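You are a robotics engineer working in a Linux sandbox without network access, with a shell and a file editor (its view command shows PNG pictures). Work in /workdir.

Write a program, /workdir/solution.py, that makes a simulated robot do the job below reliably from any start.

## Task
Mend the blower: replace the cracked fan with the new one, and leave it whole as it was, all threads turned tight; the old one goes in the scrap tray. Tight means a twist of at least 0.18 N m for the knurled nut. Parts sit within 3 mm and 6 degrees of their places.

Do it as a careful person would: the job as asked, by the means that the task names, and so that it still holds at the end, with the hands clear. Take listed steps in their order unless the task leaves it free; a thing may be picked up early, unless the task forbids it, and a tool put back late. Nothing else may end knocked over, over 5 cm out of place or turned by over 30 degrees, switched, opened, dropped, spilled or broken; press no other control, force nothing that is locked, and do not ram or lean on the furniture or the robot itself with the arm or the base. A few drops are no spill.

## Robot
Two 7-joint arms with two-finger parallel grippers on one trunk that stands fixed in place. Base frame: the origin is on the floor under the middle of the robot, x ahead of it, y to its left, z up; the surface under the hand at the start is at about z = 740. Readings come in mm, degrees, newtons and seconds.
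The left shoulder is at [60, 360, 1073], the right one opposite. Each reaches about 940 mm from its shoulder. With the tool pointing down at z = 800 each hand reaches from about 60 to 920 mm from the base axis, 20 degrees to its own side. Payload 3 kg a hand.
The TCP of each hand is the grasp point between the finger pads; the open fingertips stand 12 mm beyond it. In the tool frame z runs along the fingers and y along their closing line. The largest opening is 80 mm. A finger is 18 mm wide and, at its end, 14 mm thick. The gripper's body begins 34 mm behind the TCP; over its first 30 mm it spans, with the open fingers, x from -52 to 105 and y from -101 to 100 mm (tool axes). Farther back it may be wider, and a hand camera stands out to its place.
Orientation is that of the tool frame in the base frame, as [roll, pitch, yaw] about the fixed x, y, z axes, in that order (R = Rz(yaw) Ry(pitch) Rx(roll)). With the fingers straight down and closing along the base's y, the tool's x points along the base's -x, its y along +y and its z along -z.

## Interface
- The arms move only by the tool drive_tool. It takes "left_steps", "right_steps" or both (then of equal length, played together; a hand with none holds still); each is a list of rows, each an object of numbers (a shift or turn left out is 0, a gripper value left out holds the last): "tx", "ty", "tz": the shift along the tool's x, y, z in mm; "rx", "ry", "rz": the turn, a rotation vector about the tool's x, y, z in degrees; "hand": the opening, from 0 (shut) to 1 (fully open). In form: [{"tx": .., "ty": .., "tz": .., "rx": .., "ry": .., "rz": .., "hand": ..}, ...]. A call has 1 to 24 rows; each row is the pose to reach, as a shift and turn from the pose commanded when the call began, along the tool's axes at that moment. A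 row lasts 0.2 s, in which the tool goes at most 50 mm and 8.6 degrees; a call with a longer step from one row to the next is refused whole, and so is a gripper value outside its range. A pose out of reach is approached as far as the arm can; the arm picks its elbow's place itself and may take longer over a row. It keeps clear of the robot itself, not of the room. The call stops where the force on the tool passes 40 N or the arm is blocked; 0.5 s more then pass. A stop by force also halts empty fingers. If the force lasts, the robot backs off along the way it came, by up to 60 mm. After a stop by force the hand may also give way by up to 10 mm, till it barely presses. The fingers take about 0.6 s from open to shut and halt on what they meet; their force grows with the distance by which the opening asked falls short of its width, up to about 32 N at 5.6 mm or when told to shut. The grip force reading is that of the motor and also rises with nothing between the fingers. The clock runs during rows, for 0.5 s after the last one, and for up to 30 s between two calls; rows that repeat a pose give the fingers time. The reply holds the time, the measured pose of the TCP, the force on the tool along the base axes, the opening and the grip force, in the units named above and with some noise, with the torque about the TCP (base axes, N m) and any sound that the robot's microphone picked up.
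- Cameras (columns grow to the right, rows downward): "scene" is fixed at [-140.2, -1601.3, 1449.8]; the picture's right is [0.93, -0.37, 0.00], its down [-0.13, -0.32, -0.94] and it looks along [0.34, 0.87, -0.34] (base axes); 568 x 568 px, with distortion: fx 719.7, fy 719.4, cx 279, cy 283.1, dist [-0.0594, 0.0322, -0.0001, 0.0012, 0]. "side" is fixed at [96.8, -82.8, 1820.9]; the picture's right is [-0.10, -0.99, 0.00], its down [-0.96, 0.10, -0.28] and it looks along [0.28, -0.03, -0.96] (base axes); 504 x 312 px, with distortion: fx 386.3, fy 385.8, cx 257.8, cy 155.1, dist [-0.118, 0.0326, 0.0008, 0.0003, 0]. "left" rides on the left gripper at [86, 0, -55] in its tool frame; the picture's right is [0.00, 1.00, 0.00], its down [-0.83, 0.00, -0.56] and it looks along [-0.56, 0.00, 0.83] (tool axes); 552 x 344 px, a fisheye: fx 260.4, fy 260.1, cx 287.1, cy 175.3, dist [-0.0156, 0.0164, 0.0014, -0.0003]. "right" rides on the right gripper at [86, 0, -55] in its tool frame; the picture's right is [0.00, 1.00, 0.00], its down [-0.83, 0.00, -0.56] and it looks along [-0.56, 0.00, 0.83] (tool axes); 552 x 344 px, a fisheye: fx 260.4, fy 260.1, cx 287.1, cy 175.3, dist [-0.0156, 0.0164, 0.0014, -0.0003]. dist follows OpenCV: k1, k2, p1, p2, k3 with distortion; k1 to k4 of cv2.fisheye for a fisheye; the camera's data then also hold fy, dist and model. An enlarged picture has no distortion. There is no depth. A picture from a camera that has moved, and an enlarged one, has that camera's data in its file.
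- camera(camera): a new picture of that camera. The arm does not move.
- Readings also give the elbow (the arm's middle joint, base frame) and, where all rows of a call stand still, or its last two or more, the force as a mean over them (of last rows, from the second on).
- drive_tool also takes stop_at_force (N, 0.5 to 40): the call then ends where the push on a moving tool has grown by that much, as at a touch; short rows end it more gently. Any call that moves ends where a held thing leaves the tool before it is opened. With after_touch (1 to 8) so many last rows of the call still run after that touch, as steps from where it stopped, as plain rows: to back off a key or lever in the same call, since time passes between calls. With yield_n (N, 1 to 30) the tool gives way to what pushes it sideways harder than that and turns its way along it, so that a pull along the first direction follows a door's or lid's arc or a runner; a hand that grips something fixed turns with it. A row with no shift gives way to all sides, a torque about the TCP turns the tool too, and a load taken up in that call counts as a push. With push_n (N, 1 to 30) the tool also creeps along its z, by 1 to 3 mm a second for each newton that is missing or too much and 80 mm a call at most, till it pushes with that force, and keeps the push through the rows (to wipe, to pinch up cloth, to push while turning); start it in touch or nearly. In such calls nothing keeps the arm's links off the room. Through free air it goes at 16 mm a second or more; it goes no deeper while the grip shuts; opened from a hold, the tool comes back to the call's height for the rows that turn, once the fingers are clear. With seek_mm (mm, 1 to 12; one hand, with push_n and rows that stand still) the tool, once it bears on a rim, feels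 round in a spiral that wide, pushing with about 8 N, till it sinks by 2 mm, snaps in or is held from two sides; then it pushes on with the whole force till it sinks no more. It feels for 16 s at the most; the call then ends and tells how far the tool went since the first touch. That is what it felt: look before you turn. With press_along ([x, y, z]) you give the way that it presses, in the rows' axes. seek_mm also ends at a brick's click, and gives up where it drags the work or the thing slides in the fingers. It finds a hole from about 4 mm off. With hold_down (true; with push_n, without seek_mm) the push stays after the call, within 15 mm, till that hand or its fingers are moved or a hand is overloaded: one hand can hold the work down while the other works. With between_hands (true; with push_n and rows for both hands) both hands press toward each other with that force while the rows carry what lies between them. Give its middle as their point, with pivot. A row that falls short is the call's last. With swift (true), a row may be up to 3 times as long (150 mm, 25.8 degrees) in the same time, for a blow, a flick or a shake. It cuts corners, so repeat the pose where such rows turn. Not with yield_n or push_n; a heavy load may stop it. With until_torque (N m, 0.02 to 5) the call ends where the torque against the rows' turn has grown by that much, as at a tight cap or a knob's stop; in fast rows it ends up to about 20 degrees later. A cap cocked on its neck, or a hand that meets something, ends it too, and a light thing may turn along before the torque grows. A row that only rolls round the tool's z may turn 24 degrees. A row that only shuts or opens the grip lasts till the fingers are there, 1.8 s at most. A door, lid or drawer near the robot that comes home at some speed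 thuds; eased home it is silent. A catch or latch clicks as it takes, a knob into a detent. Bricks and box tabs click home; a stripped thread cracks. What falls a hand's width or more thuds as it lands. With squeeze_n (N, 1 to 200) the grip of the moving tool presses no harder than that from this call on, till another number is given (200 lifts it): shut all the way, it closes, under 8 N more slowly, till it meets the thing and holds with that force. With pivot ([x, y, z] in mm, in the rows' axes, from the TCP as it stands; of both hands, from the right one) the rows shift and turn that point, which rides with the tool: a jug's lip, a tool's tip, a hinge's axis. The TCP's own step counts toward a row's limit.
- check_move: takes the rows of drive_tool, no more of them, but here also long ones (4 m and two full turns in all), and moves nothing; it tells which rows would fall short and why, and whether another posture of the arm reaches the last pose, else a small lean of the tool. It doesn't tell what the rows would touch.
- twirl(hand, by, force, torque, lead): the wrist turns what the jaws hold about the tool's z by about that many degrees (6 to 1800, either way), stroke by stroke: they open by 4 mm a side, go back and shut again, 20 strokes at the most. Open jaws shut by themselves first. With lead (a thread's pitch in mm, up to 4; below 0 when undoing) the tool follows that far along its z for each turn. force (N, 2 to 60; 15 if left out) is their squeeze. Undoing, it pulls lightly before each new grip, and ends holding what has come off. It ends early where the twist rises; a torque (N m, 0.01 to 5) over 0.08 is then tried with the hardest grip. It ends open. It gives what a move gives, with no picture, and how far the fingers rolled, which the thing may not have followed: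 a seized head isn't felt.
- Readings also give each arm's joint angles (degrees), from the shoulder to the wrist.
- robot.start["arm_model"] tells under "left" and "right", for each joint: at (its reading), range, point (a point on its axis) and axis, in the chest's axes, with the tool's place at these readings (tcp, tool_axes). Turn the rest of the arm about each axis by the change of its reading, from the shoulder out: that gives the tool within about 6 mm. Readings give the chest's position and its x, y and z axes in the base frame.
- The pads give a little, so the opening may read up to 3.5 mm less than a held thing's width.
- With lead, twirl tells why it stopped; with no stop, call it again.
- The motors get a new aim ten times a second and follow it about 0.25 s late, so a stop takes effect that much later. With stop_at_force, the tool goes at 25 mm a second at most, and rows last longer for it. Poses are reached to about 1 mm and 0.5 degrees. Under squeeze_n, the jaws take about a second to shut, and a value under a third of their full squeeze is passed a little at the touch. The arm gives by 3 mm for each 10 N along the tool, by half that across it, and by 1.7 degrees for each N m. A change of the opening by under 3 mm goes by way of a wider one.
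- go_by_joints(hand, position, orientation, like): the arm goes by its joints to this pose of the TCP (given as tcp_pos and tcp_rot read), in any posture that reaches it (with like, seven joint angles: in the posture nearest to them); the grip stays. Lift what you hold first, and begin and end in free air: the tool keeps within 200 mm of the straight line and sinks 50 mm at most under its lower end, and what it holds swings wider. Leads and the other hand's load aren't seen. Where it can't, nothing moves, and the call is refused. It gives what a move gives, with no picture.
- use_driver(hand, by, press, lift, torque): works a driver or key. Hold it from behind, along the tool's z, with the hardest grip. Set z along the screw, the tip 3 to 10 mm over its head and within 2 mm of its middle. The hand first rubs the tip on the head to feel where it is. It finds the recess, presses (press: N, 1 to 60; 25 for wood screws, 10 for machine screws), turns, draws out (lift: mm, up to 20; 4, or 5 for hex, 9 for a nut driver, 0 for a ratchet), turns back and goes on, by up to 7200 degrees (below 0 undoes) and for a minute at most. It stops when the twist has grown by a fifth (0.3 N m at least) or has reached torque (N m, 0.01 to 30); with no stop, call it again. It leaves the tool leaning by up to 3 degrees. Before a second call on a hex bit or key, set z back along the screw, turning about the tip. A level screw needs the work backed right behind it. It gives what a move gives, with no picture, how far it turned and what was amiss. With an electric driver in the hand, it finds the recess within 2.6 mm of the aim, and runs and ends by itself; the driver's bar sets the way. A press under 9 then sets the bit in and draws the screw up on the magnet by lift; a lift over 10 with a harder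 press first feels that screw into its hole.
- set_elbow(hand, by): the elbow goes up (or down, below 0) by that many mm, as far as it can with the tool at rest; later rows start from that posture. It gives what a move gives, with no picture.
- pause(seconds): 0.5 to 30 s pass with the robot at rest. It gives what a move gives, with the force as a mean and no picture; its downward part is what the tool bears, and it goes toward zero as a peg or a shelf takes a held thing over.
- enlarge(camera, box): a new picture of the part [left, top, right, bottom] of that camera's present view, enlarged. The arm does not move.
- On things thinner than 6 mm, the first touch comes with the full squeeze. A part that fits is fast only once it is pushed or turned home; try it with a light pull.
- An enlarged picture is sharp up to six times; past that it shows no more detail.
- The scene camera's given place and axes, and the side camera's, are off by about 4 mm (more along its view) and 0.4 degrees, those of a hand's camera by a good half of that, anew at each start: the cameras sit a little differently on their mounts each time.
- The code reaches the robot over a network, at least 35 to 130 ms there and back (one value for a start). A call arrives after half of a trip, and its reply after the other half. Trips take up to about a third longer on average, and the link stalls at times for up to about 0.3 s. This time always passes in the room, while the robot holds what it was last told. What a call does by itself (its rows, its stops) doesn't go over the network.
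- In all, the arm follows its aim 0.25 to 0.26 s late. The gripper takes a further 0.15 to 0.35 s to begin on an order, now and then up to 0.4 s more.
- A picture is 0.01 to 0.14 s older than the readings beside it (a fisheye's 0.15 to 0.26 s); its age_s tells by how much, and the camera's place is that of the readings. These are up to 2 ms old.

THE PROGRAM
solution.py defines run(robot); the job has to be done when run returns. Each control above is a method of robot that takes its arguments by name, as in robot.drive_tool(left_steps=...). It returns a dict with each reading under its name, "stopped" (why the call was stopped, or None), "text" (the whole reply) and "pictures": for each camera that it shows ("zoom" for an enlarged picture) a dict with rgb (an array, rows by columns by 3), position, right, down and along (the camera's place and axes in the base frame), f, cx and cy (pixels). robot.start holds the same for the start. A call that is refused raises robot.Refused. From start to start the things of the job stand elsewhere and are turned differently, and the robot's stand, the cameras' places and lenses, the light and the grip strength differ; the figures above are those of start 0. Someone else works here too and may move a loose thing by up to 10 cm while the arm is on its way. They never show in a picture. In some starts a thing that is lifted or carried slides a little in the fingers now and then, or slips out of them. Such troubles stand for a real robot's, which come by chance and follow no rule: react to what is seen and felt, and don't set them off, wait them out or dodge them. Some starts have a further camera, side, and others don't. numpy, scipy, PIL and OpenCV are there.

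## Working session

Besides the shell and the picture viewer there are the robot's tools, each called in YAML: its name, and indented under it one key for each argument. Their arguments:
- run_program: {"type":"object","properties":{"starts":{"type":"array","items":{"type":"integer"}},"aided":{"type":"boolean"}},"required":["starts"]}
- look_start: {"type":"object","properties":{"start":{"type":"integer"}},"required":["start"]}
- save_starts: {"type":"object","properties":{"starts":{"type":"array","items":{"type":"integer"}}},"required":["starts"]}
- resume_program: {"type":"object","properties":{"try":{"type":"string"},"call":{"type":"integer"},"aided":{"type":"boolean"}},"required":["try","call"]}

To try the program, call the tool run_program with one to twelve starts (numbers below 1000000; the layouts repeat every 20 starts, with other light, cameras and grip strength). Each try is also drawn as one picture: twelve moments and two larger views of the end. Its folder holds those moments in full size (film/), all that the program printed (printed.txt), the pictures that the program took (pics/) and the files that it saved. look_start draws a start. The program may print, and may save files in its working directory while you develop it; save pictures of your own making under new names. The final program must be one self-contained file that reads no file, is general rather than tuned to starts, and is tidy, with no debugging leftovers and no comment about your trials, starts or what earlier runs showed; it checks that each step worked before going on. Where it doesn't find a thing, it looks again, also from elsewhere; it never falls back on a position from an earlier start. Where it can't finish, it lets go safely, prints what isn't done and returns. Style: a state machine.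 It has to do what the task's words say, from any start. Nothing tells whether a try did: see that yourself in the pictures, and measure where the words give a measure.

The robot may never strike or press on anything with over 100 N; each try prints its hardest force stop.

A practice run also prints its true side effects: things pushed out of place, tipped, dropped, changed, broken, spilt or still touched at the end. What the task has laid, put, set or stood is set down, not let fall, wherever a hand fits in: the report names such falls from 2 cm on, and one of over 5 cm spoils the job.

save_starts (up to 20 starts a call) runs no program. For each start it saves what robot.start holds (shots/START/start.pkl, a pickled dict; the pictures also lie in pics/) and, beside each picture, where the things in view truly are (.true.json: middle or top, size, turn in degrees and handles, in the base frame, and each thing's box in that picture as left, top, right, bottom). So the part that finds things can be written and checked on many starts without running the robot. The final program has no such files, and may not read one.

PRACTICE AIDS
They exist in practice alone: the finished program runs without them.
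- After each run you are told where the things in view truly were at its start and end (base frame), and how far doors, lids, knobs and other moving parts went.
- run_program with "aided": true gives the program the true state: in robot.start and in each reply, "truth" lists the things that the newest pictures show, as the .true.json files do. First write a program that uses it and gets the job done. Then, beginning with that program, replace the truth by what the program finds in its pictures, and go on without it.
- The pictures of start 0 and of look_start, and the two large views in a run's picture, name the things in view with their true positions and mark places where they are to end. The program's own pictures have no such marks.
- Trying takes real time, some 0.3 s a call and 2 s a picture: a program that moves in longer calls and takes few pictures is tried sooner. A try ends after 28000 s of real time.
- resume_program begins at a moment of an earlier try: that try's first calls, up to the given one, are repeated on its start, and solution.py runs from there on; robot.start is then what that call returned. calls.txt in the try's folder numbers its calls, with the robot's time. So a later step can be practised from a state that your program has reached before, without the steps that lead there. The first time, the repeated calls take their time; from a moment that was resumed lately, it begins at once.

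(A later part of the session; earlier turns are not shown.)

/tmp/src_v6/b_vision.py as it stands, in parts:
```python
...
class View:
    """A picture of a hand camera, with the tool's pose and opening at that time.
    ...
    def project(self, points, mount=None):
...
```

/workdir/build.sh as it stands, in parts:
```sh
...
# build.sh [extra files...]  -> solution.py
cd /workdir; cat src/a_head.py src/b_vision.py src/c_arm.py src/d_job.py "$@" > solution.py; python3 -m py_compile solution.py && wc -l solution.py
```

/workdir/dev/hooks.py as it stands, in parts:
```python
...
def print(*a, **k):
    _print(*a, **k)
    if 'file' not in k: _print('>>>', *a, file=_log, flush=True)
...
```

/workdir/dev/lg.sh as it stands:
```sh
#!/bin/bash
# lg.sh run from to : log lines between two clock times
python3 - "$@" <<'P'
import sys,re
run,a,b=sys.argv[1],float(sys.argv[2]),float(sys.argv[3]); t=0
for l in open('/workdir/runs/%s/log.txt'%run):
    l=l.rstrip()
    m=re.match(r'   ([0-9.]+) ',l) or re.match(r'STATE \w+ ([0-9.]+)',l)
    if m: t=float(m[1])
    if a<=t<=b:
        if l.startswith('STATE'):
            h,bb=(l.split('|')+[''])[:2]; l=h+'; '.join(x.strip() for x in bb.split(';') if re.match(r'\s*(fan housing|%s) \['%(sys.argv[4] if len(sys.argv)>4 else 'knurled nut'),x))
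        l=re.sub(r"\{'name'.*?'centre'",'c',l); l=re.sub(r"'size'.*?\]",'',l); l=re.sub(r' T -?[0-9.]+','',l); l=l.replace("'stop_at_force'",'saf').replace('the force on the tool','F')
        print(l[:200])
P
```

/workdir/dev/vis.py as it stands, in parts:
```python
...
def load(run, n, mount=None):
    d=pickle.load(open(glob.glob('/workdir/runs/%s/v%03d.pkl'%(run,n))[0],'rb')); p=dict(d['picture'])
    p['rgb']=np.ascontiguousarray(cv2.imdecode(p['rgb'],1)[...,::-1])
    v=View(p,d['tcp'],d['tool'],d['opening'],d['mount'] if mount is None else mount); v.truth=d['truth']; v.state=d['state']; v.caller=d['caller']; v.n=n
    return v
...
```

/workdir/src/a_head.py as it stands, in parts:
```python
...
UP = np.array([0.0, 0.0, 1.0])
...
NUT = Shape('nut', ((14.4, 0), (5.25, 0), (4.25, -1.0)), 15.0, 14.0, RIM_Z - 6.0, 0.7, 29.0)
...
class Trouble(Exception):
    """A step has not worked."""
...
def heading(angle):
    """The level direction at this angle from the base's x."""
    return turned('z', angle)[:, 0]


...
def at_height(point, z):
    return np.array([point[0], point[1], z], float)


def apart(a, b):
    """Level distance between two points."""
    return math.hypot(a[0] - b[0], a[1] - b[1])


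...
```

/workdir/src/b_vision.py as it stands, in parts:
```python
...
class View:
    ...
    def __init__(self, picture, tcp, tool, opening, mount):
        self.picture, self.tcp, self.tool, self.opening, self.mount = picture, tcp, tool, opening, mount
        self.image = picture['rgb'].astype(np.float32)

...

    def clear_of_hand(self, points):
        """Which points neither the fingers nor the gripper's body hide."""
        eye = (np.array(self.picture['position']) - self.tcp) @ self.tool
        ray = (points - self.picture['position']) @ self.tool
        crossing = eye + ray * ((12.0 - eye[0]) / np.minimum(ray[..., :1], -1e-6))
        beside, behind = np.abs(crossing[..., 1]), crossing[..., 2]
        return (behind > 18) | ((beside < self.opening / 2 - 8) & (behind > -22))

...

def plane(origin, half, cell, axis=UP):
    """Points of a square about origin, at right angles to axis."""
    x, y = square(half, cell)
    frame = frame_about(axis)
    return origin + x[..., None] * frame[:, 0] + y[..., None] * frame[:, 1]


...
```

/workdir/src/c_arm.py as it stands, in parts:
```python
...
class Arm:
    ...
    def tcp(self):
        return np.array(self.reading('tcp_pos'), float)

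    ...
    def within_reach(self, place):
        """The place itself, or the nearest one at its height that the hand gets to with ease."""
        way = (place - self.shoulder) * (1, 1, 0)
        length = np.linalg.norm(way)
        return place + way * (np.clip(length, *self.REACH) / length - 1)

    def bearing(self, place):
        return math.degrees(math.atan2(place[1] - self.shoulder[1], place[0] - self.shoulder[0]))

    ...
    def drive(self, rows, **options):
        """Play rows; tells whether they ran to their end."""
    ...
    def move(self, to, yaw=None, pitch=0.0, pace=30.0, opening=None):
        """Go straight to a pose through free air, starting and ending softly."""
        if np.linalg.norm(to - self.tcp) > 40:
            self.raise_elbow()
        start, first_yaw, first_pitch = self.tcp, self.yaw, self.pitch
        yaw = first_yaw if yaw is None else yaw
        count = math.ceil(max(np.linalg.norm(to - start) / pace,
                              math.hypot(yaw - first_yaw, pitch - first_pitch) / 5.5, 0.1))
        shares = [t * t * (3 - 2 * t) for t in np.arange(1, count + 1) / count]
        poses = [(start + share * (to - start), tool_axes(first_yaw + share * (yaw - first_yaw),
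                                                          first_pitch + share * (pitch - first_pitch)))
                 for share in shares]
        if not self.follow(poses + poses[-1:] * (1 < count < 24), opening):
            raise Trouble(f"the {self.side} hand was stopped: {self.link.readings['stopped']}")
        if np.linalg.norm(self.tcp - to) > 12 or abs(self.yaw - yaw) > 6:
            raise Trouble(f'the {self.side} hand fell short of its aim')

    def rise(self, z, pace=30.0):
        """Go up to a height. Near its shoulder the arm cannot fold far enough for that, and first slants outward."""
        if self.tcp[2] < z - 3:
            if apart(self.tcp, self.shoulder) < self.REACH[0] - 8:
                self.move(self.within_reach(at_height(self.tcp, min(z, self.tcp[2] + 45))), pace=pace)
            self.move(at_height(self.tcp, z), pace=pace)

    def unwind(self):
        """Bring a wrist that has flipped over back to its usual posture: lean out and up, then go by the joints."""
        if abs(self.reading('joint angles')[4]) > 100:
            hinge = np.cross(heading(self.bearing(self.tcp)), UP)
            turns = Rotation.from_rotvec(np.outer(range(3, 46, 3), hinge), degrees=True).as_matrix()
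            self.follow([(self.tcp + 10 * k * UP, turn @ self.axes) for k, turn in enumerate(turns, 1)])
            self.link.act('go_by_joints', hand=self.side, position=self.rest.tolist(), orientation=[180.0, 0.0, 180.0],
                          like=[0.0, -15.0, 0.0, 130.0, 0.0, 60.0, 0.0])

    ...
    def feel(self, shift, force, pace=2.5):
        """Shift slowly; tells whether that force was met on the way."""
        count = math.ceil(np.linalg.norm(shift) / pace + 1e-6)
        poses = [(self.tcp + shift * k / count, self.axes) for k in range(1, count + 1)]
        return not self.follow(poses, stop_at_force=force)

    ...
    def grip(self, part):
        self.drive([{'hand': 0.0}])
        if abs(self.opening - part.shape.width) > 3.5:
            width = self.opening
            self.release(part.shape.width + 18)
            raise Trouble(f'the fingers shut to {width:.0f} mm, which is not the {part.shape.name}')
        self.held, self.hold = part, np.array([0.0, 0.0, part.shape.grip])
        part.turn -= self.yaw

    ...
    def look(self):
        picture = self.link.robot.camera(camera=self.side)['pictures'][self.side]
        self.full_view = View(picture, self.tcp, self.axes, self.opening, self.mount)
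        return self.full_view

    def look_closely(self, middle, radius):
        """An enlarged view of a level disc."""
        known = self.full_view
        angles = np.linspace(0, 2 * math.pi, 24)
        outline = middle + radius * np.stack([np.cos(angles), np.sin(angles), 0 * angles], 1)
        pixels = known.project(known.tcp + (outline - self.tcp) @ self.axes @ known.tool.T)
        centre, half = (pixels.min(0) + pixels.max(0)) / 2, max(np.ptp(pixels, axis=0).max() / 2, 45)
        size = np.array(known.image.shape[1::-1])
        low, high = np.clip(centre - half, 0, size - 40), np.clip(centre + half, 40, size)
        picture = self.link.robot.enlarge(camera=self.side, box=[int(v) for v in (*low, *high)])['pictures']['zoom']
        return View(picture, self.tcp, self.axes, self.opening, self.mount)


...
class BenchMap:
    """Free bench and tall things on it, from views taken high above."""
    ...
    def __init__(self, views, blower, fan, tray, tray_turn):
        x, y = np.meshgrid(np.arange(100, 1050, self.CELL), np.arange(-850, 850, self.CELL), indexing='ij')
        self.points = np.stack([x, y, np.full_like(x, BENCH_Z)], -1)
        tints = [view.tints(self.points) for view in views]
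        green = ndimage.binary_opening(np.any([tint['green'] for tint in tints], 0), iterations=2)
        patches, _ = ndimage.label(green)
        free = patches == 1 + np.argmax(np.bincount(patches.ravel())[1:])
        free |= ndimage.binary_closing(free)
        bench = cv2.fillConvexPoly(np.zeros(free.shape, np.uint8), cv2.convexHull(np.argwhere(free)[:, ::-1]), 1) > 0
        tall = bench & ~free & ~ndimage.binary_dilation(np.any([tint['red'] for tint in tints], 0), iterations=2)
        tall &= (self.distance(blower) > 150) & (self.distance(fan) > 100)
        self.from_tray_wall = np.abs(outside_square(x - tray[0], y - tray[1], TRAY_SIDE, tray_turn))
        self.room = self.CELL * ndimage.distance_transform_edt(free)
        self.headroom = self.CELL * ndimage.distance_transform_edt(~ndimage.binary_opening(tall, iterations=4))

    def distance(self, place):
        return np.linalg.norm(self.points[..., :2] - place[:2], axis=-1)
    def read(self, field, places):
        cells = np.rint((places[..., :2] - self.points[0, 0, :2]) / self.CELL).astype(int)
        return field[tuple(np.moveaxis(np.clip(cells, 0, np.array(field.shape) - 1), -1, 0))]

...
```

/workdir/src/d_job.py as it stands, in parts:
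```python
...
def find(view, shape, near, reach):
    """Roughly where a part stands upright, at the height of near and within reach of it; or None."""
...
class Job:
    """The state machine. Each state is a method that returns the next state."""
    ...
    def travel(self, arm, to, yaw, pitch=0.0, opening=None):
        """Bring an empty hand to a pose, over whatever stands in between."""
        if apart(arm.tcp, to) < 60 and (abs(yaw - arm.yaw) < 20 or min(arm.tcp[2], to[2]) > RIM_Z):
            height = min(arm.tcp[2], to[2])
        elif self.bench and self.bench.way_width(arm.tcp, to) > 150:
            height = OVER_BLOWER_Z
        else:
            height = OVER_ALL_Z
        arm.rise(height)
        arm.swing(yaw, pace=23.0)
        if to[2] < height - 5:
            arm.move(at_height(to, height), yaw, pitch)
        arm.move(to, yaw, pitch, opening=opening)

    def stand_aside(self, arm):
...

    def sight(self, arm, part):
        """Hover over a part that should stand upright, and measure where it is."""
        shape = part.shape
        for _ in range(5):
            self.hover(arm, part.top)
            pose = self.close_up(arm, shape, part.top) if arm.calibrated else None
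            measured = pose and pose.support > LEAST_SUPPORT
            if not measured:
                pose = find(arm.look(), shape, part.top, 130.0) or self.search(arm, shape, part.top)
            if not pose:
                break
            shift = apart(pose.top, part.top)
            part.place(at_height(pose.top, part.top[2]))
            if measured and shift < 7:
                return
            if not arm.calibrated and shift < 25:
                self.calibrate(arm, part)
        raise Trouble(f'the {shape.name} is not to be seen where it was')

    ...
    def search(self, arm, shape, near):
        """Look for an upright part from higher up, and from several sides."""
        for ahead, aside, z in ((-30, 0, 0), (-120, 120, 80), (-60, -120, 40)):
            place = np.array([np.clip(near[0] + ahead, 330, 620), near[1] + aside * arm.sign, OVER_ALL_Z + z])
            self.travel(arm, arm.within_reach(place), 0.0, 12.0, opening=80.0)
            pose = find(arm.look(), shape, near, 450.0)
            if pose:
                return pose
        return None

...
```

```bash
cd /workdir; dev/lg.sh 047_start209 135 215 | cut -c1-220; echo; dev/lg.sh 047_start206 94 104; echo;  dev/lg.sh 047_start204 545 575; echo; dev/lg.sh 047_start210 245 275
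```

```text
   135.6 r drive n1  [412.7, -44.4, 852.3] [-179.8, 0.0, 121.9] F [0.7, -0.1, 0.8] w 41.1 0.0 J [20, 12, 20, 142, -9, 27, 106]
   136.4 r drive n1  [412.2, -45.6, 852.5] [-179.9, 0.0, 121.4] F [-0.1, 1.2, 0.4] w 41.1 0.0 J [20, 12, 20, 143, -9, 27, 107]
   137.5 r drive n1  [412.2, -45.6, 852.5] [-179.8, 0.0, 121.4] F [-0.4, 0.0, -0.6] w 28.2 42.4 J [20, 12, 20, 143, -9, 27, 107]
   140.7 r drive n13 {'until_torque': 0.15} [411.5, -45.5, 853.7] [-180.0, -0.2, 52.3] F [-4.7, -0.2, -0.6] w 28.1 42.9 J [-31, 33, 68, 139, -52, 40, -155]
   142.0 r drive n7 {saf: 7.0} [411.5, -45.5, 853.7] [-180.0, -0.2, 52.1] F [-0.5, -0.5, 0.5] w 28.1 43.0 J [-31, 32, 68, 139, -52, 40, -155] stopped in row 3 (right hand): F changed by as much as was
   142.8 r drive n1  [411.5, -45.5, 853.7] [-179.9, -0.2, 52.1] F [-1.0, 0.0, 0.2] w 28.1 43.3 J [-31, 33, 68, 139, -52, 40, -155]
   143.9 r drive n1  [411.5, -45.5, 853.7] [-179.9, -0.2, 52.1] F [-0.3, 0.3, -0.8] w 41.0 0.1 J [-31, 33, 68, 139, -52, 40, -155]
   147.1 r drive n13  [411.4, -45.7, 854.2] [180.0, 0.1, 121.1] F [-0.7, -0.2, -0.1] w 41.0 0.1 J [20, 11, 20, 143, -9, 27, 107]
   148.3 r drive n1  [411.9, -45.6, 854.3] [-180.0, 0.1, 121.8] F [0.3, -1.0, -0.3] w 28.3 43.4 J [20, 11, 20, 143, -9, 27, 106]
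   151.5 r drive n13 {'until_torque': 0.15} [411.6, -45.8, 854.8] [180.0, 0.1, 51.8] F [0.0, 0.0, -0.1] w 28.2 42.9 J [-31, 32, 68, 139, -51, 40, -155]
   153.5 r drive n7 {saf: 7.0} [411.6, -45.8, 861.2] [-179.9, 0.1, 51.7] F [-0.6, 0.0, 0.3] w 28.2 43.0 J [-32, 32, 70, 139, -50, 40, -156]
   154.9 r drive n4 {saf: 10.0} [411.8, -45.8, 876.6] [-179.9, 0.2, 51.7] F [0.1, 0.3, -0.4] w 28.2 43.0 J [-36, 30, 74, 140, -47, 42, -157]
   159.0 r drive n16  [412.1, -45.6, 876.8] [179.9, -0.2, -179.9] F [0.2, -0.2, -0.9] w 28.2 43.0 J [3, 9, 38, 143, -11, 30, 49]
   159.7 r drive n1  [412.0, -45.7, 877.5] [179.9, -0.2, -179.9] F [0.4, 0.8, -0.7] w 28.2 42.9 J [3, 9, 38, 143, -11, 30, 49]
INJECT park_nut d 102 pace 12 [ 0.8 -0.6 -0. ]
   163.5 r drive n16  [563.4, -162.4, 878.6] [-179.6, -0.1, 179.8] F [-0.1, 0.2, -0.8] w 36.4 0.0 J [-9, 19, 30, 129, -16, 36, 33] heard: thud
   164.7 r drive n1  [563.4, -162.7, 878.4] [-179.6, -0.1, 179.8] F [-0.2, 0.1, 0.3] w 0.0 32.2 J [-9, 19, 30, 129, -16, 36, 33]
>>> Could not lay the nut aside: practice drop.
STATE recover 164.7 fan housing [412. -45. 852.] -105.0 0; knurled nut [452. -90. 760.] -57.0 180
   166.3 r drive n5  [562.6, -162.9, 985.4] [179.8, 0.3, 179.8] F [-0.2, 0.8, 0.3] w 0.0 32.3 J [-12, 5, 34, 126, -4, 49, 24]
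   167.6 r drive n4  [563.4, -162.9, 1064.7] [179.9, -0.1, 179.8] F [1.0, 0.2, 0.2] w 0.0 32.5 J [-12, -1, 33, 120, 1, 60, 21]
   169.2 r drive n5  [475.5, -112.3, 1064.8] [-180.0, 0.1, -179.7] F [0.6, -0.2, -0.1] w 0.0 32.4 J [-7, -13, 36, 131, 9, 59, 24]
   170.6 r drive n4  [475.2, -114.5, 985.2] [-180.0, 0.0, 179.7] F [0.6, -0.2, -0.1] w 79.9 0.1 J [-7, -6, 38, 138, 5, 47, 27]
  FIND v15 nut none
  FIND v15 nut none
   172.2 r drive n4  [476.3, -114.9, 985.6] [179.8, 0.0, -89.6] F [0.4, 0.5, -0.6] w 79.9 0.1 J [-1, -5, 31, 137, 4, 47, -63]
   173.3 r drive n3  [500.3, -137.7, 985.1] [179.8, 0.0, -90.3] F [-0.4, -0.3, 0.5] w 79.9 0.0 J [-2, -3, 29, 135, 2, 47, -64]
  FIND v17 nut none
  FIND v17 nut none
   174.9 r drive n4  [500.5, -137.5, 985.0] [179.9, -0.1, 0.4] F [-0.5, -0.8, 0.2] w 79.9 0.0 J [2, -3, 25, 136, 2, 47, -155]
   176.1 r drive n3  [525.2, -113.9, 985.7] [179.9, 0.0, -0.1] F [-0.2, 0.7, -0.4] w 79.9 0.2 J [2, 3, 26, 129, -2, 49, -151]
  FIND v19 nut none
  FIND v19 nut none
  LOOSE [15, 17, 19] [455.8 -80.3 760. ] dir 58 sup 0.10 [452.0, -90.0, 753.0] -57.0 180 [30.0, 29.0, 14.0]
   179.1 r drive n8  [525.6, -113.9, 985.5] [179.9, 0.2, 179.1] F [-0.2, -0.1, -0.1] w 79.9 0.0 J [8, 3, 20, 129, -1, 48, 30]
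   180.7 r drive n5  [470.6, -113.9, 1065.5] [-179.8, -12.0, -179.4] F [-0.2, -0.4, 0.4] w 79.9 0.0 J [8, -6, 20, 124, 8, 72, 24]
  FIND v21 nut none
   182.9 r drive n7  [382.5, -233.0, 1144.4] [179.8, -12.1, -179.8] F [-0.1, 0.1, -0.3] w 79.9 0.1 J [1, -32, 15, 136, 11, 87, 11]
  FIND v22 nut [934.3 -77.3 754. ] sup 0.98 err [482.3  12.7  -6. ] tilt 180 yaw -57.0
   186.7 r drive n15  [761.9, -128.0, 1064.2] [179.9, -0.3, 179.6] F [0.0, -0.4, -0.3] w 79.9 0.1 J [8, 39, 17, 64, -10, 79, 23]
   187.9 r drive n4  [762.8, -126.1, 1017.8] [-179.9, 0.3, -179.9] F [0.6, -0.2, 2.4] w 79.8 0.0 J [7, 40, 16, 70, -11, 72, 24] stops so far: 1, the hardest at 40 N | stopped in row 4 (right hand): F 
>>> Could not lay the nut aside: the right hand was stopped: stopped in row 4 (right hand): F passed its limit at 40 N (the readings are from after the stop); the commanded pose is now the measured on
STATE recover 187.9 fan housing [412. -45. 852.] -105.0 0; knurled nut [452. -90. 760.] -57.0 180
   189.1 r drive n3  [763.0, -127.4, 1064.5] [-179.7, -0.1, -179.9] F [0.3, -0.5, -0.1] w 79.9 0.0 J [8, 39, 16, 63, -11, 79, 23] stops so far: 1, the hardest at 40 N
   191.8 r drive n11  [475.6, -112.1, 1064.8] [179.8, -0.2, -179.9] F [1.0, 0.2, 0.0] w 79.9 0.1 J [8, -11, 22, 131, 5, 59, 27] stops so far: 1, the hardest at 40 N
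   193.2 r drive n4  [475.6, -113.6, 985.0] [-179.7, -0.1, -179.9] F [-0.3, 0.0, 0.0] w 79.9 0.0 J [8, -4, 23, 137, 2, 47, 29] stops so far: 1, the hardest at 40 N
  FIND v23 nut none
  FIND v23 nut none
   194.8 r drive n4  [476.0, -113.8, 985.2] [-179.9, -0.1, -89.9] F [-0.7, -0.6, -0.4] w 79.9 0.1 J [12, -5, 19, 137, 2, 47, -61] stops so far: 1, the hardest at 40 N
   196.0 r drive n3  [501.0, -138.8, 985.3] [-180.0, 0.0, -90.4] F [0.4, 0.6, 0.0] w 79.9 0.0 J [10, -3, 17, 136, 1, 47, -64] stops so far: 1, the hardest at 40 N
  FIND v25 nut none
  FIND v25 nut none
   197.6 r drive n4  [501.0, -138.4, 985.4] [-179.9, -0.1, 0.4] F [-0.4, -0.2, -0.3] w 79.9 0.1 J [13, -3, 14, 136, 1, 47, -154] stops so far: 1, the hardest at 40 N
   198.8 r drive n3  [526.5, -114.2, 984.5] [179.9, 0.2, -0.2] F [0.3, 0.1, 0.6] w 79.9 0.0 J [13, 3, 15, 129, -1, 49, -151] stops so far: 1, the hardest at 40 N
  FIND v27 nut none
  FIND v27 nut none
  LOOSE [23, 25, 27] [455.8 -81.8 760. ] dir 62 sup 0.11 [452.0, -90.0, 753.0] -57.0 180 [30.0, 29.0, 14.0]
   201.6 r drive n8  [526.0, -113.5, 984.9] [-180.0, -0.1, 179.5] F [0.2, 0.9, -0.1] w 79.9 0.0 J [17, 3, 11, 129, -1, 49, 29] stops so far: 1, the hardest at 40 N
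   203.2 r drive n5  [470.1, -113.8, 1065.5] [180.0, -11.8, -179.7] F [-1.0, 0.3, -0.4] w 79.9 0.0 J [18, -6, 11, 124, 7, 72, 25] stops so far: 1, the hardest at 40 N
  FIND v29 nut none
   205.4 r drive n7  [381.4, -233.2, 1145.1] [-179.9, -12.2, -179.8] F [-0.5, 0.5, 0.5] w 79.9 0.1 J [14, -31, 4, 136, 6, 86, 16] stops so far: 1, the hardest at 40 N
  FIND v30 nut [935.8 -75.8 754. ] sup 0.99 err [483.8  14.2  -6. ] tilt 180 yaw -57.0
   209.3 r drive n15  [762.0, -125.8, 1064.4] [179.9, -0.2, 180.0] F [0.1, 0.5, -0.3] w 79.9 0.1 J [15, 38, 5, 64, -3, 78, 20] stops so far: 1, the hardest at 40 N
   210.8 r drive n4  [765.2, -126.2, 1016.1] [177.7, 1.5, -179.7] F [-1.7, -1.8, 5.3] w 80.0 0.0 J [14, 38, 6, 72, -2, 68, 19] stops so far: 2, the hardest at 47 N | stopped in row 4 (right hand): F p
>>> Could not lay the nut aside: the right hand was stopped: stopped in row 4 (right hand): F passed its limit at 47 N (the readings are from after the stop); the commanded pose is now the measured on
STATE recover 210.8 fan housing [412. -45. 852.] -105.0 0; knurled nut [452. -90. 760.] -57.0 180
   211.9 r drive n3  [765.0, -125.5, 1064.0] [-179.1, -0.2, -179.6] F [-0.2, 0.1, -0.2] w 80.1 0.0 J [16, 39, 5, 62, -4, 79, 20] stops so far: 2, the hardest at 47 N
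   214.7 r drive n11  [476.1, -111.6, 1065.7] [179.8, 0.0, 180.0] F [-1.0, 0.8, 0.4] w 80.1 0.1 J [20, -11, 11, 131, 2, 59, 29] stops so far: 2, the hardest at 47 N

   96.1 r drive n13  [441.9, -132.8, 849.5] [-179.8, -0.2, 110.2] F [-0.1, -0.3, 0.2] w 41.1 0.0 J [11, 8, 19, 148, -6, 24, 105]
   96.9 r drive n1  [441.8, -131.9, 848.2] [179.8, 0.1, 111.0] F [0.4, 0.1, 1.5] w 41.1 0.1 J [11, 9, 19, 148, -7, 24, 105]
   97.8 r drive n1  [441.2, -132.0, 848.3] [179.9, 0.1, 111.0] F [-1.4, -0.1, 0.3] w 29.2 42.9 J [11, 9, 19, 148, -7, 24, 105] stops so far: 1, the hardest at 40 N | stopped in row 1 (right hand): F p
   101.0 r drive n13 {'until_torque': 1.0} [441.8, -132.0, 850.0] [179.8, -0.4, 41.3] F [0.1, 0.3, 0.0] w 30.1 0.6 J [-36, 19, 62, 146, -37, 29, -164] stops so far: 1, the hardest at 40 N
   102.2 r drive n1  [441.8, -132.0, 849.9] [179.8, -0.4, 40.9] F [-0.3, 0.4, -0.2] w 41.0 0.0 J [-36, 19, 62, 146, -36, 29, -164] stops so far: 1, the hardest at 40 N

   545.0 r drive n3  [472.5, 42.3, 984.4] [-179.9, 0.1, -0.1] F [0.8, -0.5, 0.0] w 79.3 0.1 J [63, 11, -20, 119, 5, 51, -139]
  FIND v96 nut none
  FIND v96 nut [445.9  43.1 754. ] sup 0.99 err [ -2.1   1.1 -10. ] tilt 160 yaw 57.0
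  MEASURE v97 nut [452.1  42.4 768.9] axis [-1.8 -1.8] sup 0.60 intool [-20.    0.3 215.5] err [4.1 0.4 4.9] tilt 160 yaw 57.0
  LOOSE [88, 92, 96] [448.9  41.6 760. ] dir 86 sup 0.97 [448.0, 42.0, 751.0] 57.0 160 [30.0, 29.0, 14.0]
STATE free_nut 545.0 fan housing [544. 126. 852.] -66.0 0; knurled nut [448.  42. 764.] 57.0 160
   548.3 r drive n8  [472.6, 42.8, 984.8] [-179.9, 0.0, 179.2] F [-0.3, 0.2, 0.5] w 79.3 0.1 J [81, 13, -38, 118, 10, 52, 38]
   550.1 r drive n6  [518.8, 126.6, 905.3] [-179.9, 0.0, -179.3] F [-0.2, -0.6, -0.4] w 79.3 0.1 J [74, 36, -31, 98, 22, 52, 33]
  MEASURE v99 housing [544.  126.3 852.3] axis [0. 0.] sup 0.76 intool [-25.2  -0.5  53. ] err [0.  0.3 0.3] tilt 0 yaw -66.0
   551.4 r set_e n0 {'by': 150.0} [518.7, 126.6, 905.8] [-179.9, 0.1, -179.3] F [0.3, -0.2, -0.8] w 79.3 0.0 J [67, 34, -23, 99, 16, 51, 36]
   552.8 r drive n4  [519.0, 125.9, 986.0] [179.7, 0.3, -179.8] F [0.5, 0.2, -0.3] w 79.3 0.1 J [67, 27, -24, 96, 12, 59, 39]
  BASE v100 25
   554.3 r drive n4  [520.0, 125.0, 1064.5] [-180.0, -0.5, -179.9] F [0.4, -0.6, -0.1] w 79.3 0.1 J [66, 24, -24, 89, 10, 70, 40]
   555.6 r drive n3  [519.8, 125.6, 1065.8] [180.0, -0.2, 131.3] F [-0.6, 1.0, 0.5] w 79.3 0.0 J [73, 25, -32, 90, 14, 70, 87]
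   557.2 r drive n5  [612.8, 185.6, 1065.4] [-179.9, 0.0, 131.6] F [-0.3, -0.4, 0.6] w 79.3 0.0 J [54, 57, -26, 34, 22, 92, 88]
   559.4 r drive n8  [608.9, 186.0, 870.5] [-179.7, -0.1, 131.9] F [-0.3, -0.3, 1.1] w 30.0 0.1 J [60, 59, -26, 61, 24, 65, 83]
   561.6 r drive n8 {saf: 6.0} [610.9, 186.9, 842.3] [-179.7, -0.1, 131.9] F [0.8, 0.1, 0.5] w 30.0 0.0 J [59, 62, -25, 59, 25, 64, 83]
   562.4 r drive n1  [610.9, 186.4, 841.9] [179.8, 0.2, 131.9] F [0.0, -0.3, -0.5] w 30.0 0.1 J [60, 62, -25, 60, 25, 63, 83]
   563.7 r drive n1  [610.8, 185.9, 842.1] [-180.0, 0.1, 132.4] F [-0.6, 0.3, -0.5] w 4.8 36.0 J [59, 62, -25, 60, 25, 63, 83]
   566.3 r drive n14 {saf: 25.0} [634.2, 206.6, 842.0] [-180.0, 0.1, 131.5] F [-1.3, 3.8, -0.2] w 4.4 36.3 J [50, 80, -21, 23, 21, 78, 90]
   567.5 r drive n1  [635.4, 206.3, 842.5] [179.5, 0.0, 131.5] F [-0.2, -0.3, -0.3] w 29.5 0.1 J [49, 82, -21, 20, 21, 79, 90]
   568.7 r drive n3  [633.9, 205.7, 872.0] [-179.9, 0.1, 131.5] F [0.8, -0.4, -0.6] w 29.5 0.1 J [48, 72, -11, 32, 11, 76, 91]
   570.0 r drive n8  [635.3, 204.8, 911.1] [179.9, 0.1, 131.4] F [-0.4, 0.7, -0.8] w 29.5 0.1 J [46, 71, -7, 29, 6, 81, 92]
>>> Could not bring the nut to the shaft: the right hand fell short of its aim.
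STATE recover 570.0 fan housing [566. 148. 852.] -67.0 0; knurled nut [447.  41. 754.] 56.0 180
   571.2 r drive n4  [633.0, 204.0, 929.8] [180.0, 0.1, 131.5] F [-0.4, 0.6, 0.6] w 29.5 0.1 J [46, 72, -7, 23, 6, 85, 92]
>>> Could not bring the nut to the shaft: the right hand fell short of its aim.
STATE recover 571.2 fan housing [566. 148. 852.] -67.0 0; knurled nut [447.  41. 754.] 56.0 180
   572.2 r drive n3  [631.1, 201.7, 965.1] [179.8, 0.1, 131.5] F [0.2, -0.7, -0.8] w 29.5 0.0 J [46, 67, -5, 28, 5, 85, 92]
>>> Could not bring the nut to the shaft: the right hand fell short of its aim.
STATE recover 572.2 fan housing [566. 148. 852.] -67.0 0; knurled nut [447.  41. 754.] 56.0 180
   573.0 r drive n1  [630.7, 200.8, 974.9] [179.7, 0.0, 131.5] F [0.7, 0.4, 0.3] w 29.5 0.1 J [46, 66, -5, 28, 5, 86, 92]
   573.8 r drive n5  [629.2, 199.9, 981.9] [179.8, 0.0, 131.5] F [-0.5, 0.7, -0.8] w 29.5 0.1 J [46, 66, -5, 27, 4, 87, 92]
>>> Could not bring the nut to the shaft: the right hand fell short of its aim.
STATE recover 573.8 fan housing [566. 148. 852.] -67.0 0; knurled nut [447.  41. 754.] 56.0 180
   574.5 r drive n1  [628.4, 198.9, 984.6] [-180.0, 0.0, 131.5] F [-0.4, -0.4, -0.1] w 29.5 0.0 J [46, 64, -5, 30, 4, 86, 92]

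   246.5 r drive n7  [305.3, -222.9, 806.8] [-180.0, -0.2, -135.0] F [0.2, -0.4, -0.3] w 47.5 0.2 J [-44, -45, 100, 168, 87, 44, -71]
   249.8 r drive n13 {saf: 6.0} [307.4, -223.2, 756.2] [-179.9, -0.2, -135.0] F [0.9, 0.2, -0.2] w 47.5 0.0 J [-57, -49, 116, 162, 100, 44, -79]
   250.6 r drive n1  [306.1, -223.3, 757.5] [-180.0, -0.2, -135.0] F [0.4, 0.5, -1.1] w 47.5 0.1 J [-56, -49, 116, 163, 100, 43, -79]
   252.5 r drive n1  [306.1, -223.4, 757.4] [180.0, 0.1, -135.0] F [0.7, -0.1, -0.2] w 28.0 38.0 J [-56, -49, 116, 163, 101, 43, -79]
   258.1 r drive n24 {saf: 10.0} [305.1, -223.0, 872.4] [180.0, 0.1, -135.0] F [-0.4, 0.7, -0.8] w 28.0 38.1 J [-26, -51, 77, 171, 71, 53, -61]
   258.9 r drive n1 {saf: 10.0} [305.7, -222.9, 877.4] [180.0, 0.1, -135.0] F [-0.9, -0.5, -0.4] w 28.0 38.1 J [-26, -52, 76, 171, 70, 54, -61]
   260.5 r drive n4  [306.2, -223.2, 877.7] [180.0, 0.1, -179.9] F [0.4, 0.9, -0.4] w 28.0 38.3 J [-28, -57, 78, 171, 73, 59, -18]
   261.9 r set_e n0 {'by': 150.0} [306.1, -223.4, 876.9] [-179.9, 0.1, -179.7] F [0.8, 0.7, -1.0] w 28.0 38.0 J [-15, -35, 61, 174, 54, 38, -6]
   264.0 r drive n19  [307.0, -282.4, 878.4] [179.8, 0.0, 179.8] F [1.5, -0.6, -0.2] w 28.0 38.0 J [-39, -99, 89, 174, 90, 99, -33]
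>>> Could not lay the nut aside: the right hand fell short of its aim.
STATE recover 264.0 fan housing [ 432. -125.  852.] -87.0 0; knurled nut [ 308. -282.  875.] 110.0 180
   266.0 r drive n7 {saf: 4.0} [306.7, -283.4, 883.3] [179.8, 0.0, 179.8] F [-0.2, 0.1, -0.7] w 28.0 38.1 J [-39, -95, 86, 174, 87, 95, -33]
   267.1 r set_e n0 {'by': 150.0} [306.7, -283.4, 883.3] [179.8, -0.1, 179.8] F [-0.2, -0.6, 0.4] w 28.0 38.5 J [-39, -95, 86, 174, 87, 95, -33]
   268.1 r drive n18  [307.4, -286.1, 883.6] [179.8, -0.1, 179.8] F [-0.3, 0.4, -0.4] w 28.0 38.2 J [-40, -97, 87, 174, 88, 98, -34]
>>> Could not lay the nut aside: the right hand fell short of its aim.
STATE recover 268.1 fan housing [ 432. -125.  852.] -87.0 0; knurled nut [ 309. -286.  880.] 110.0 180
   270.1 r drive n7 {saf: 4.0} [307.2, -286.3, 889.6] [179.8, 0.0, 179.8] F [0.4, 0.1, -0.3] w 28.0 38.4 J [-39, -89, 83, 174, 83, 90, -33]
   271.2 r set_e n0 {'by': 150.0} [307.1, -286.3, 889.6] [179.8, 0.0, 179.8] F [0.0, 0.8, -0.4] w 28.0 37.7 J [-39, -89, 83, 174, 83, 90, -33]
```

```bash
cd /workdir; python3 - <<'E'
import pickle,cv2,numpy as np
src=''.join(open('/workdir/src/'+f).read() for f in ('a_head.py','b_vision.py','c_arm.py','d_job.py')); exec(src)
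p=pickle.load(open('runs/047_start209/v022.pkl','rb'))
pic=dict(p['picture']); im=cv2.imdecode(pic['rgb'],1); pic['rgb']=im[...,::-1]
v=View(pic,p['tcp'],p['tool'],p['opening'],p['mount'])
px=v.project(np.array([934.3,-77.3,747.]))
im=cv2.resize(im,None,fx=2,fy=2,interpolation=cv2.INTER_CUBIC); cv2.circle(im,tuple(int(2*a) for a in px),25,(0,0,255),1)
cv2.imwrite('/tmp/false_nut.png',im)
E
```

```text
(no output)
```

View /tmp/false_nut.png

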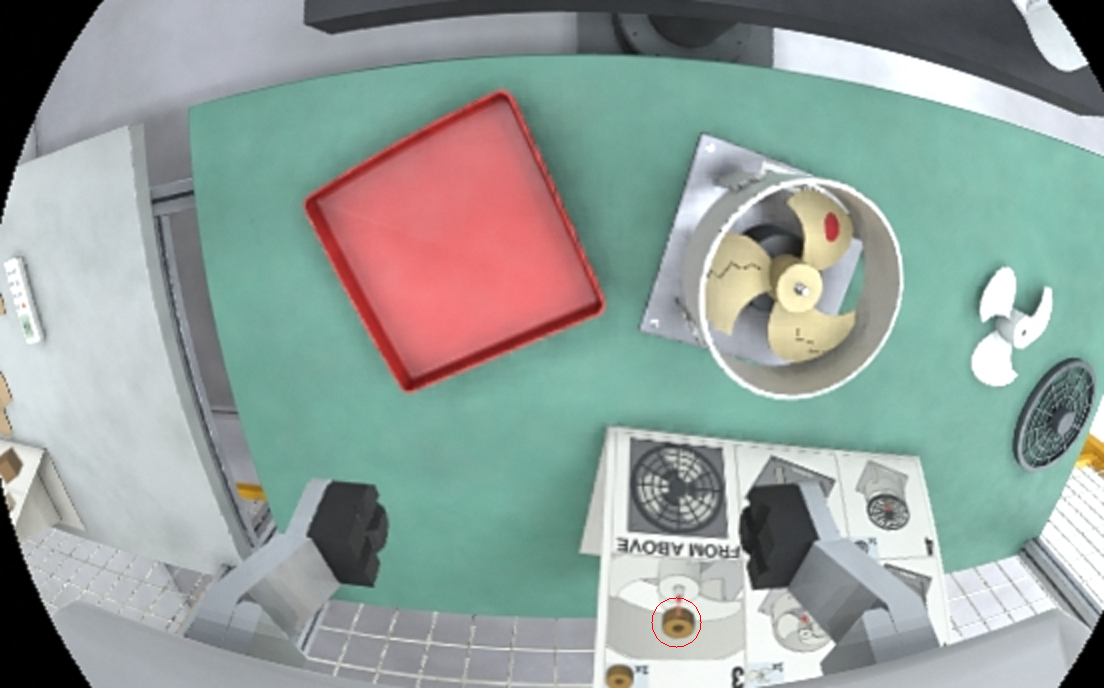

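```bash
cd /workdir; cat > /tmp/mapview.py <<'E'
import pickle,numpy as np,cv2
ims=[]
for st,d,guard,fan,tray in pickle.load(open('/tmp/maps.pkl','rb')):
    room,hd=d['room'],d['headroom']
    free=room>0
    hull=cv2.fillConvexPoly(np.zeros(free.shape,np.uint8),cv2.convexHull(np.argwhere(free)[:,::-1]),1)>0
    im=np.zeros(free.shape+(3,),np.uint8); im[hull]=(120,120,120); im[free]=(60,160,60); im[(hd<90)&hull]=(60,200,200); im[hd==0]=(0,0,255)
    if st==309: cv2.circle(im,(int((-77+850)/5),int((934-100)/5)),3,(255,255,255),-1)
    im=np.ascontiguousarray(im[::-1,::-1]); cv2.putText(im,str(st),(5,15),0,0.5,(255,255,255)); ims.append(im)
cv2.imwrite('/tmp/maps.png',np.vstack([np.hstack(ims[i:i+4]) for i in range(0,20,4)]))
E
python3 /tmp/mapview.py
```

```text
(no output)
```

View /tmp/maps.png

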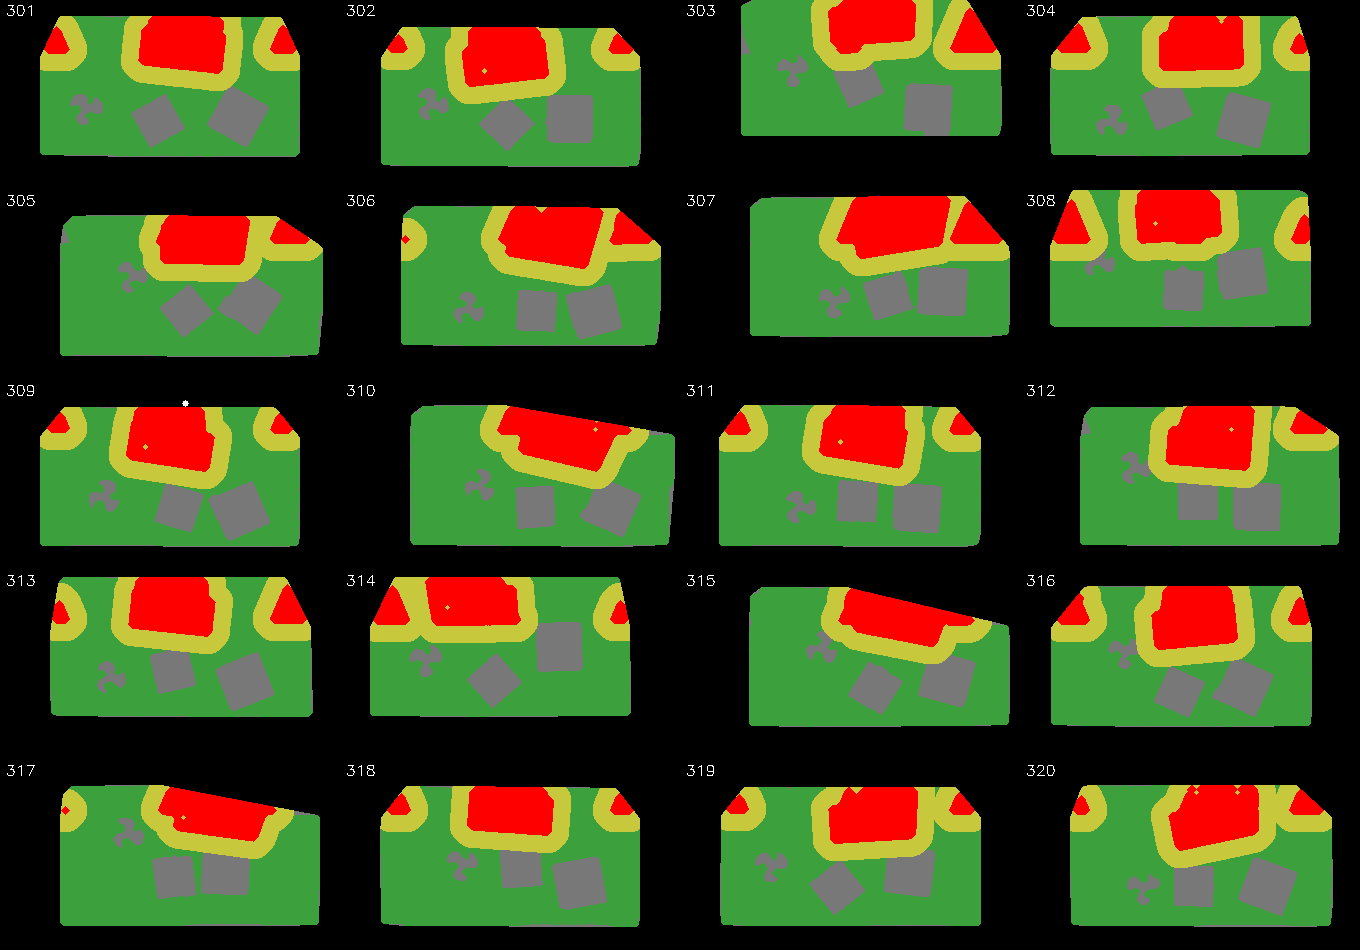

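```bash
cd /workdir; python3 - <<'E'
def rep(a,b):
    global s
    assert s.count(a)==1,(s.count(a),a)
    s=s.replace(a,b)
p='src/b_vision.py'; s=open(p).read()
rep('''    def clear_of_hand(self, points):''','''    def blot(self, middle, radius):
        """Black out a level disc."""
        cv2.fillConvexPoly(self.image, np.rint(self.project(outline(middle, radius))).astype(np.int32), (0, 0, 0))

    def clear_of_hand(self, points):''')
rep('''def plane(origin, half, cell, axis=UP):''','''def outline(middle, radius):
    """Points round a level disc."""
    return middle + radius * np.array([heading(angle) for angle in range(0, 360, 15)])


def plane(origin, half, cell, axis=UP):''')
rep("self.image = picture['rgb'].astype(np.float32)","self.image = np.array(picture['rgb'], np.float32, order='C')")
open(p,'w').write(s)

p='src/c_arm.py'; s=open(p).read()
rep('''        angles = np.linspace(0, 2 * math.pi, 24)
        outline = middle + radius * np.stack([np.cos(angles), np.sin(angles), 0 * angles], 1)
        pixels = known.project(known.tcp + (outline - self.tcp) @ self.axes @ known.tool.T)
''','''        pixels = known.project(known.tcp + (outline(middle, radius) - self.tcp) @ self.axes @ known.tool.T)
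''')
rep('''        """Go straight to a pose through free air, starting and ending softly."""
        if np.linalg.norm(to - self.tcp) > 40:
''','''        """Go to a pose through free air, starting and ending softly: straight, or round the shoulder."""
        halfway = (self.tcp + to) / 2
        if apart(self.tcp, to) > 250 and self.is_cramped(halfway):
            self.move(self.within_reach(halfway), pitch=self.pitch, pace=pace)
        if np.linalg.norm(to - self.tcp) > 40:
''')
rep('''    def bearing(self, place):''','''    def is_cramped(self, place):
        """Whether a place is so near the shoulder that the arm can hardly fold far enough."""
        return apart(place, self.shoulder) < self.REACH[0] - 8

    def bearing(self, place):''')
a=s.index("    def rise(self"); b=s.index("    def unwind(self")
s=s[:a]+'''    def rise(self, z, pace=30.0):
        """Go up to a height, slanting into easy reach."""
        if self.tcp[2] < z - 3:
            if self.is_cramped(self.tcp):
                self.move(self.within_reach(at_height(self.tcp, min(z, self.tcp[2] + 45))), pace=pace)
            self.move(self.within_reach(at_height(self.tcp, z)), pace=pace)

'''+s[b:]
rep('''        self.drive([{'hand': 0.0}])
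        if abs(self.opening''','''        if not self.drive([{'hand': 0.0}]):
            self.drive([{'hand': 0.0}])
        if abs(self.opening''')
rep('''        self.headroom = self.CELL * ndimage.distance_transform_edt(~ndimage.binary_opening(tall, iterations=4))
''','''        self.headroom = self.CELL * ndimage.distance_transform_edt(~ndimage.binary_opening(tall, iterations=4))
        self.may_hold_parts = ndimage.binary_dilation(bench & (self.headroom > 20), iterations=8)
''')
open(p,'w').write(s)

p='src/d_job.py'; s=open(p).read()
rep('''            arm.move(at_height(to, height), yaw, pitch)
        arm.move(to, yaw, pitch, opening=opening)
''','''            arm.move(arm.within_reach(at_height(to, height)), yaw, pitch)
        beside_tall = self.bench and self.bench.read(self.bench.headroom, to) < 130
        if beside_tall and to[2] < arm.tcp[2] - 50 and arm.feel(to - arm.tcp, 8.0, pace=5.0):
            raise Trouble('the hand met something on its way down')
        arm.move(to, yaw, pitch, opening=opening)
''')
rep('''    def sight(self, arm, part):''','''    def spot(self, view, shape, near, reach):
        """As find, but past likenesses that are off the bench or printed on something that stands on it."""
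        for _ in range(4):
            pose = find(view, shape, near, reach)
            if not pose or self.bench.read(self.bench.may_hold_parts, pose.top):
                return pose
            view.blot(pose.top, shape.radius + 12)
        return None

    def sight(self, arm, part):''')
rep("pose = find(arm.look(), shape, part.top, 130.0) or","pose = self.spot(arm.look(), shape, part.top, 130.0) or")
rep("pose = find(arm.look(), shape, near, 450.0)","pose = self.spot(arm.look(), shape, near, 450.0)")
open(p,'w').write(s)
E
./build.sh dev/hooks.py dev/nutloop.py; awk 'length>120' src/*.py; python3 - <<'E'
import pickle,cv2,numpy as np
src=''.join(open('/workdir/src/'+f).read() for f in ('a_head.py','b_vision.py','c_arm.py','d_job.py')); exec(src)
def V(n):
    p=pickle.load(open('runs/047_start209/v%03d.pkl'%n,'rb'))
    pic=dict(p['picture']); pic['rgb']=cv2.imdecode(pic['rgb'],1)[...,::-1]
    return View(pic,p['tcp'],p['tool'],p['opening'],p['mount'])
class R: start={}
j=Job(R()); j.bench=BenchMap([V(1),V(2)],np.array([411.,-46,872]),np.array([461.,323,776]),np.array([398.,-344,770]),24)
for n in (21,22,29,30):
    print(n,find(V(n),NUT,np.array([500.,-114,754]),450.),'->',j.spot(V(n),NUT,np.array([500.,-114,754]),450.))
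E
```

```text
1563 solution.py
21 None -> None
22 Pose(top=array([933.5, -76.5, 754. ]), axis=array([0., 0., 1.]), support=0.9889937106918238) -> None
29 None -> None
30 Pose(top=array([935. , -76.5, 754. ]), axis=array([0., 0., 1.]), support=0.9968553459119497) -> None
```

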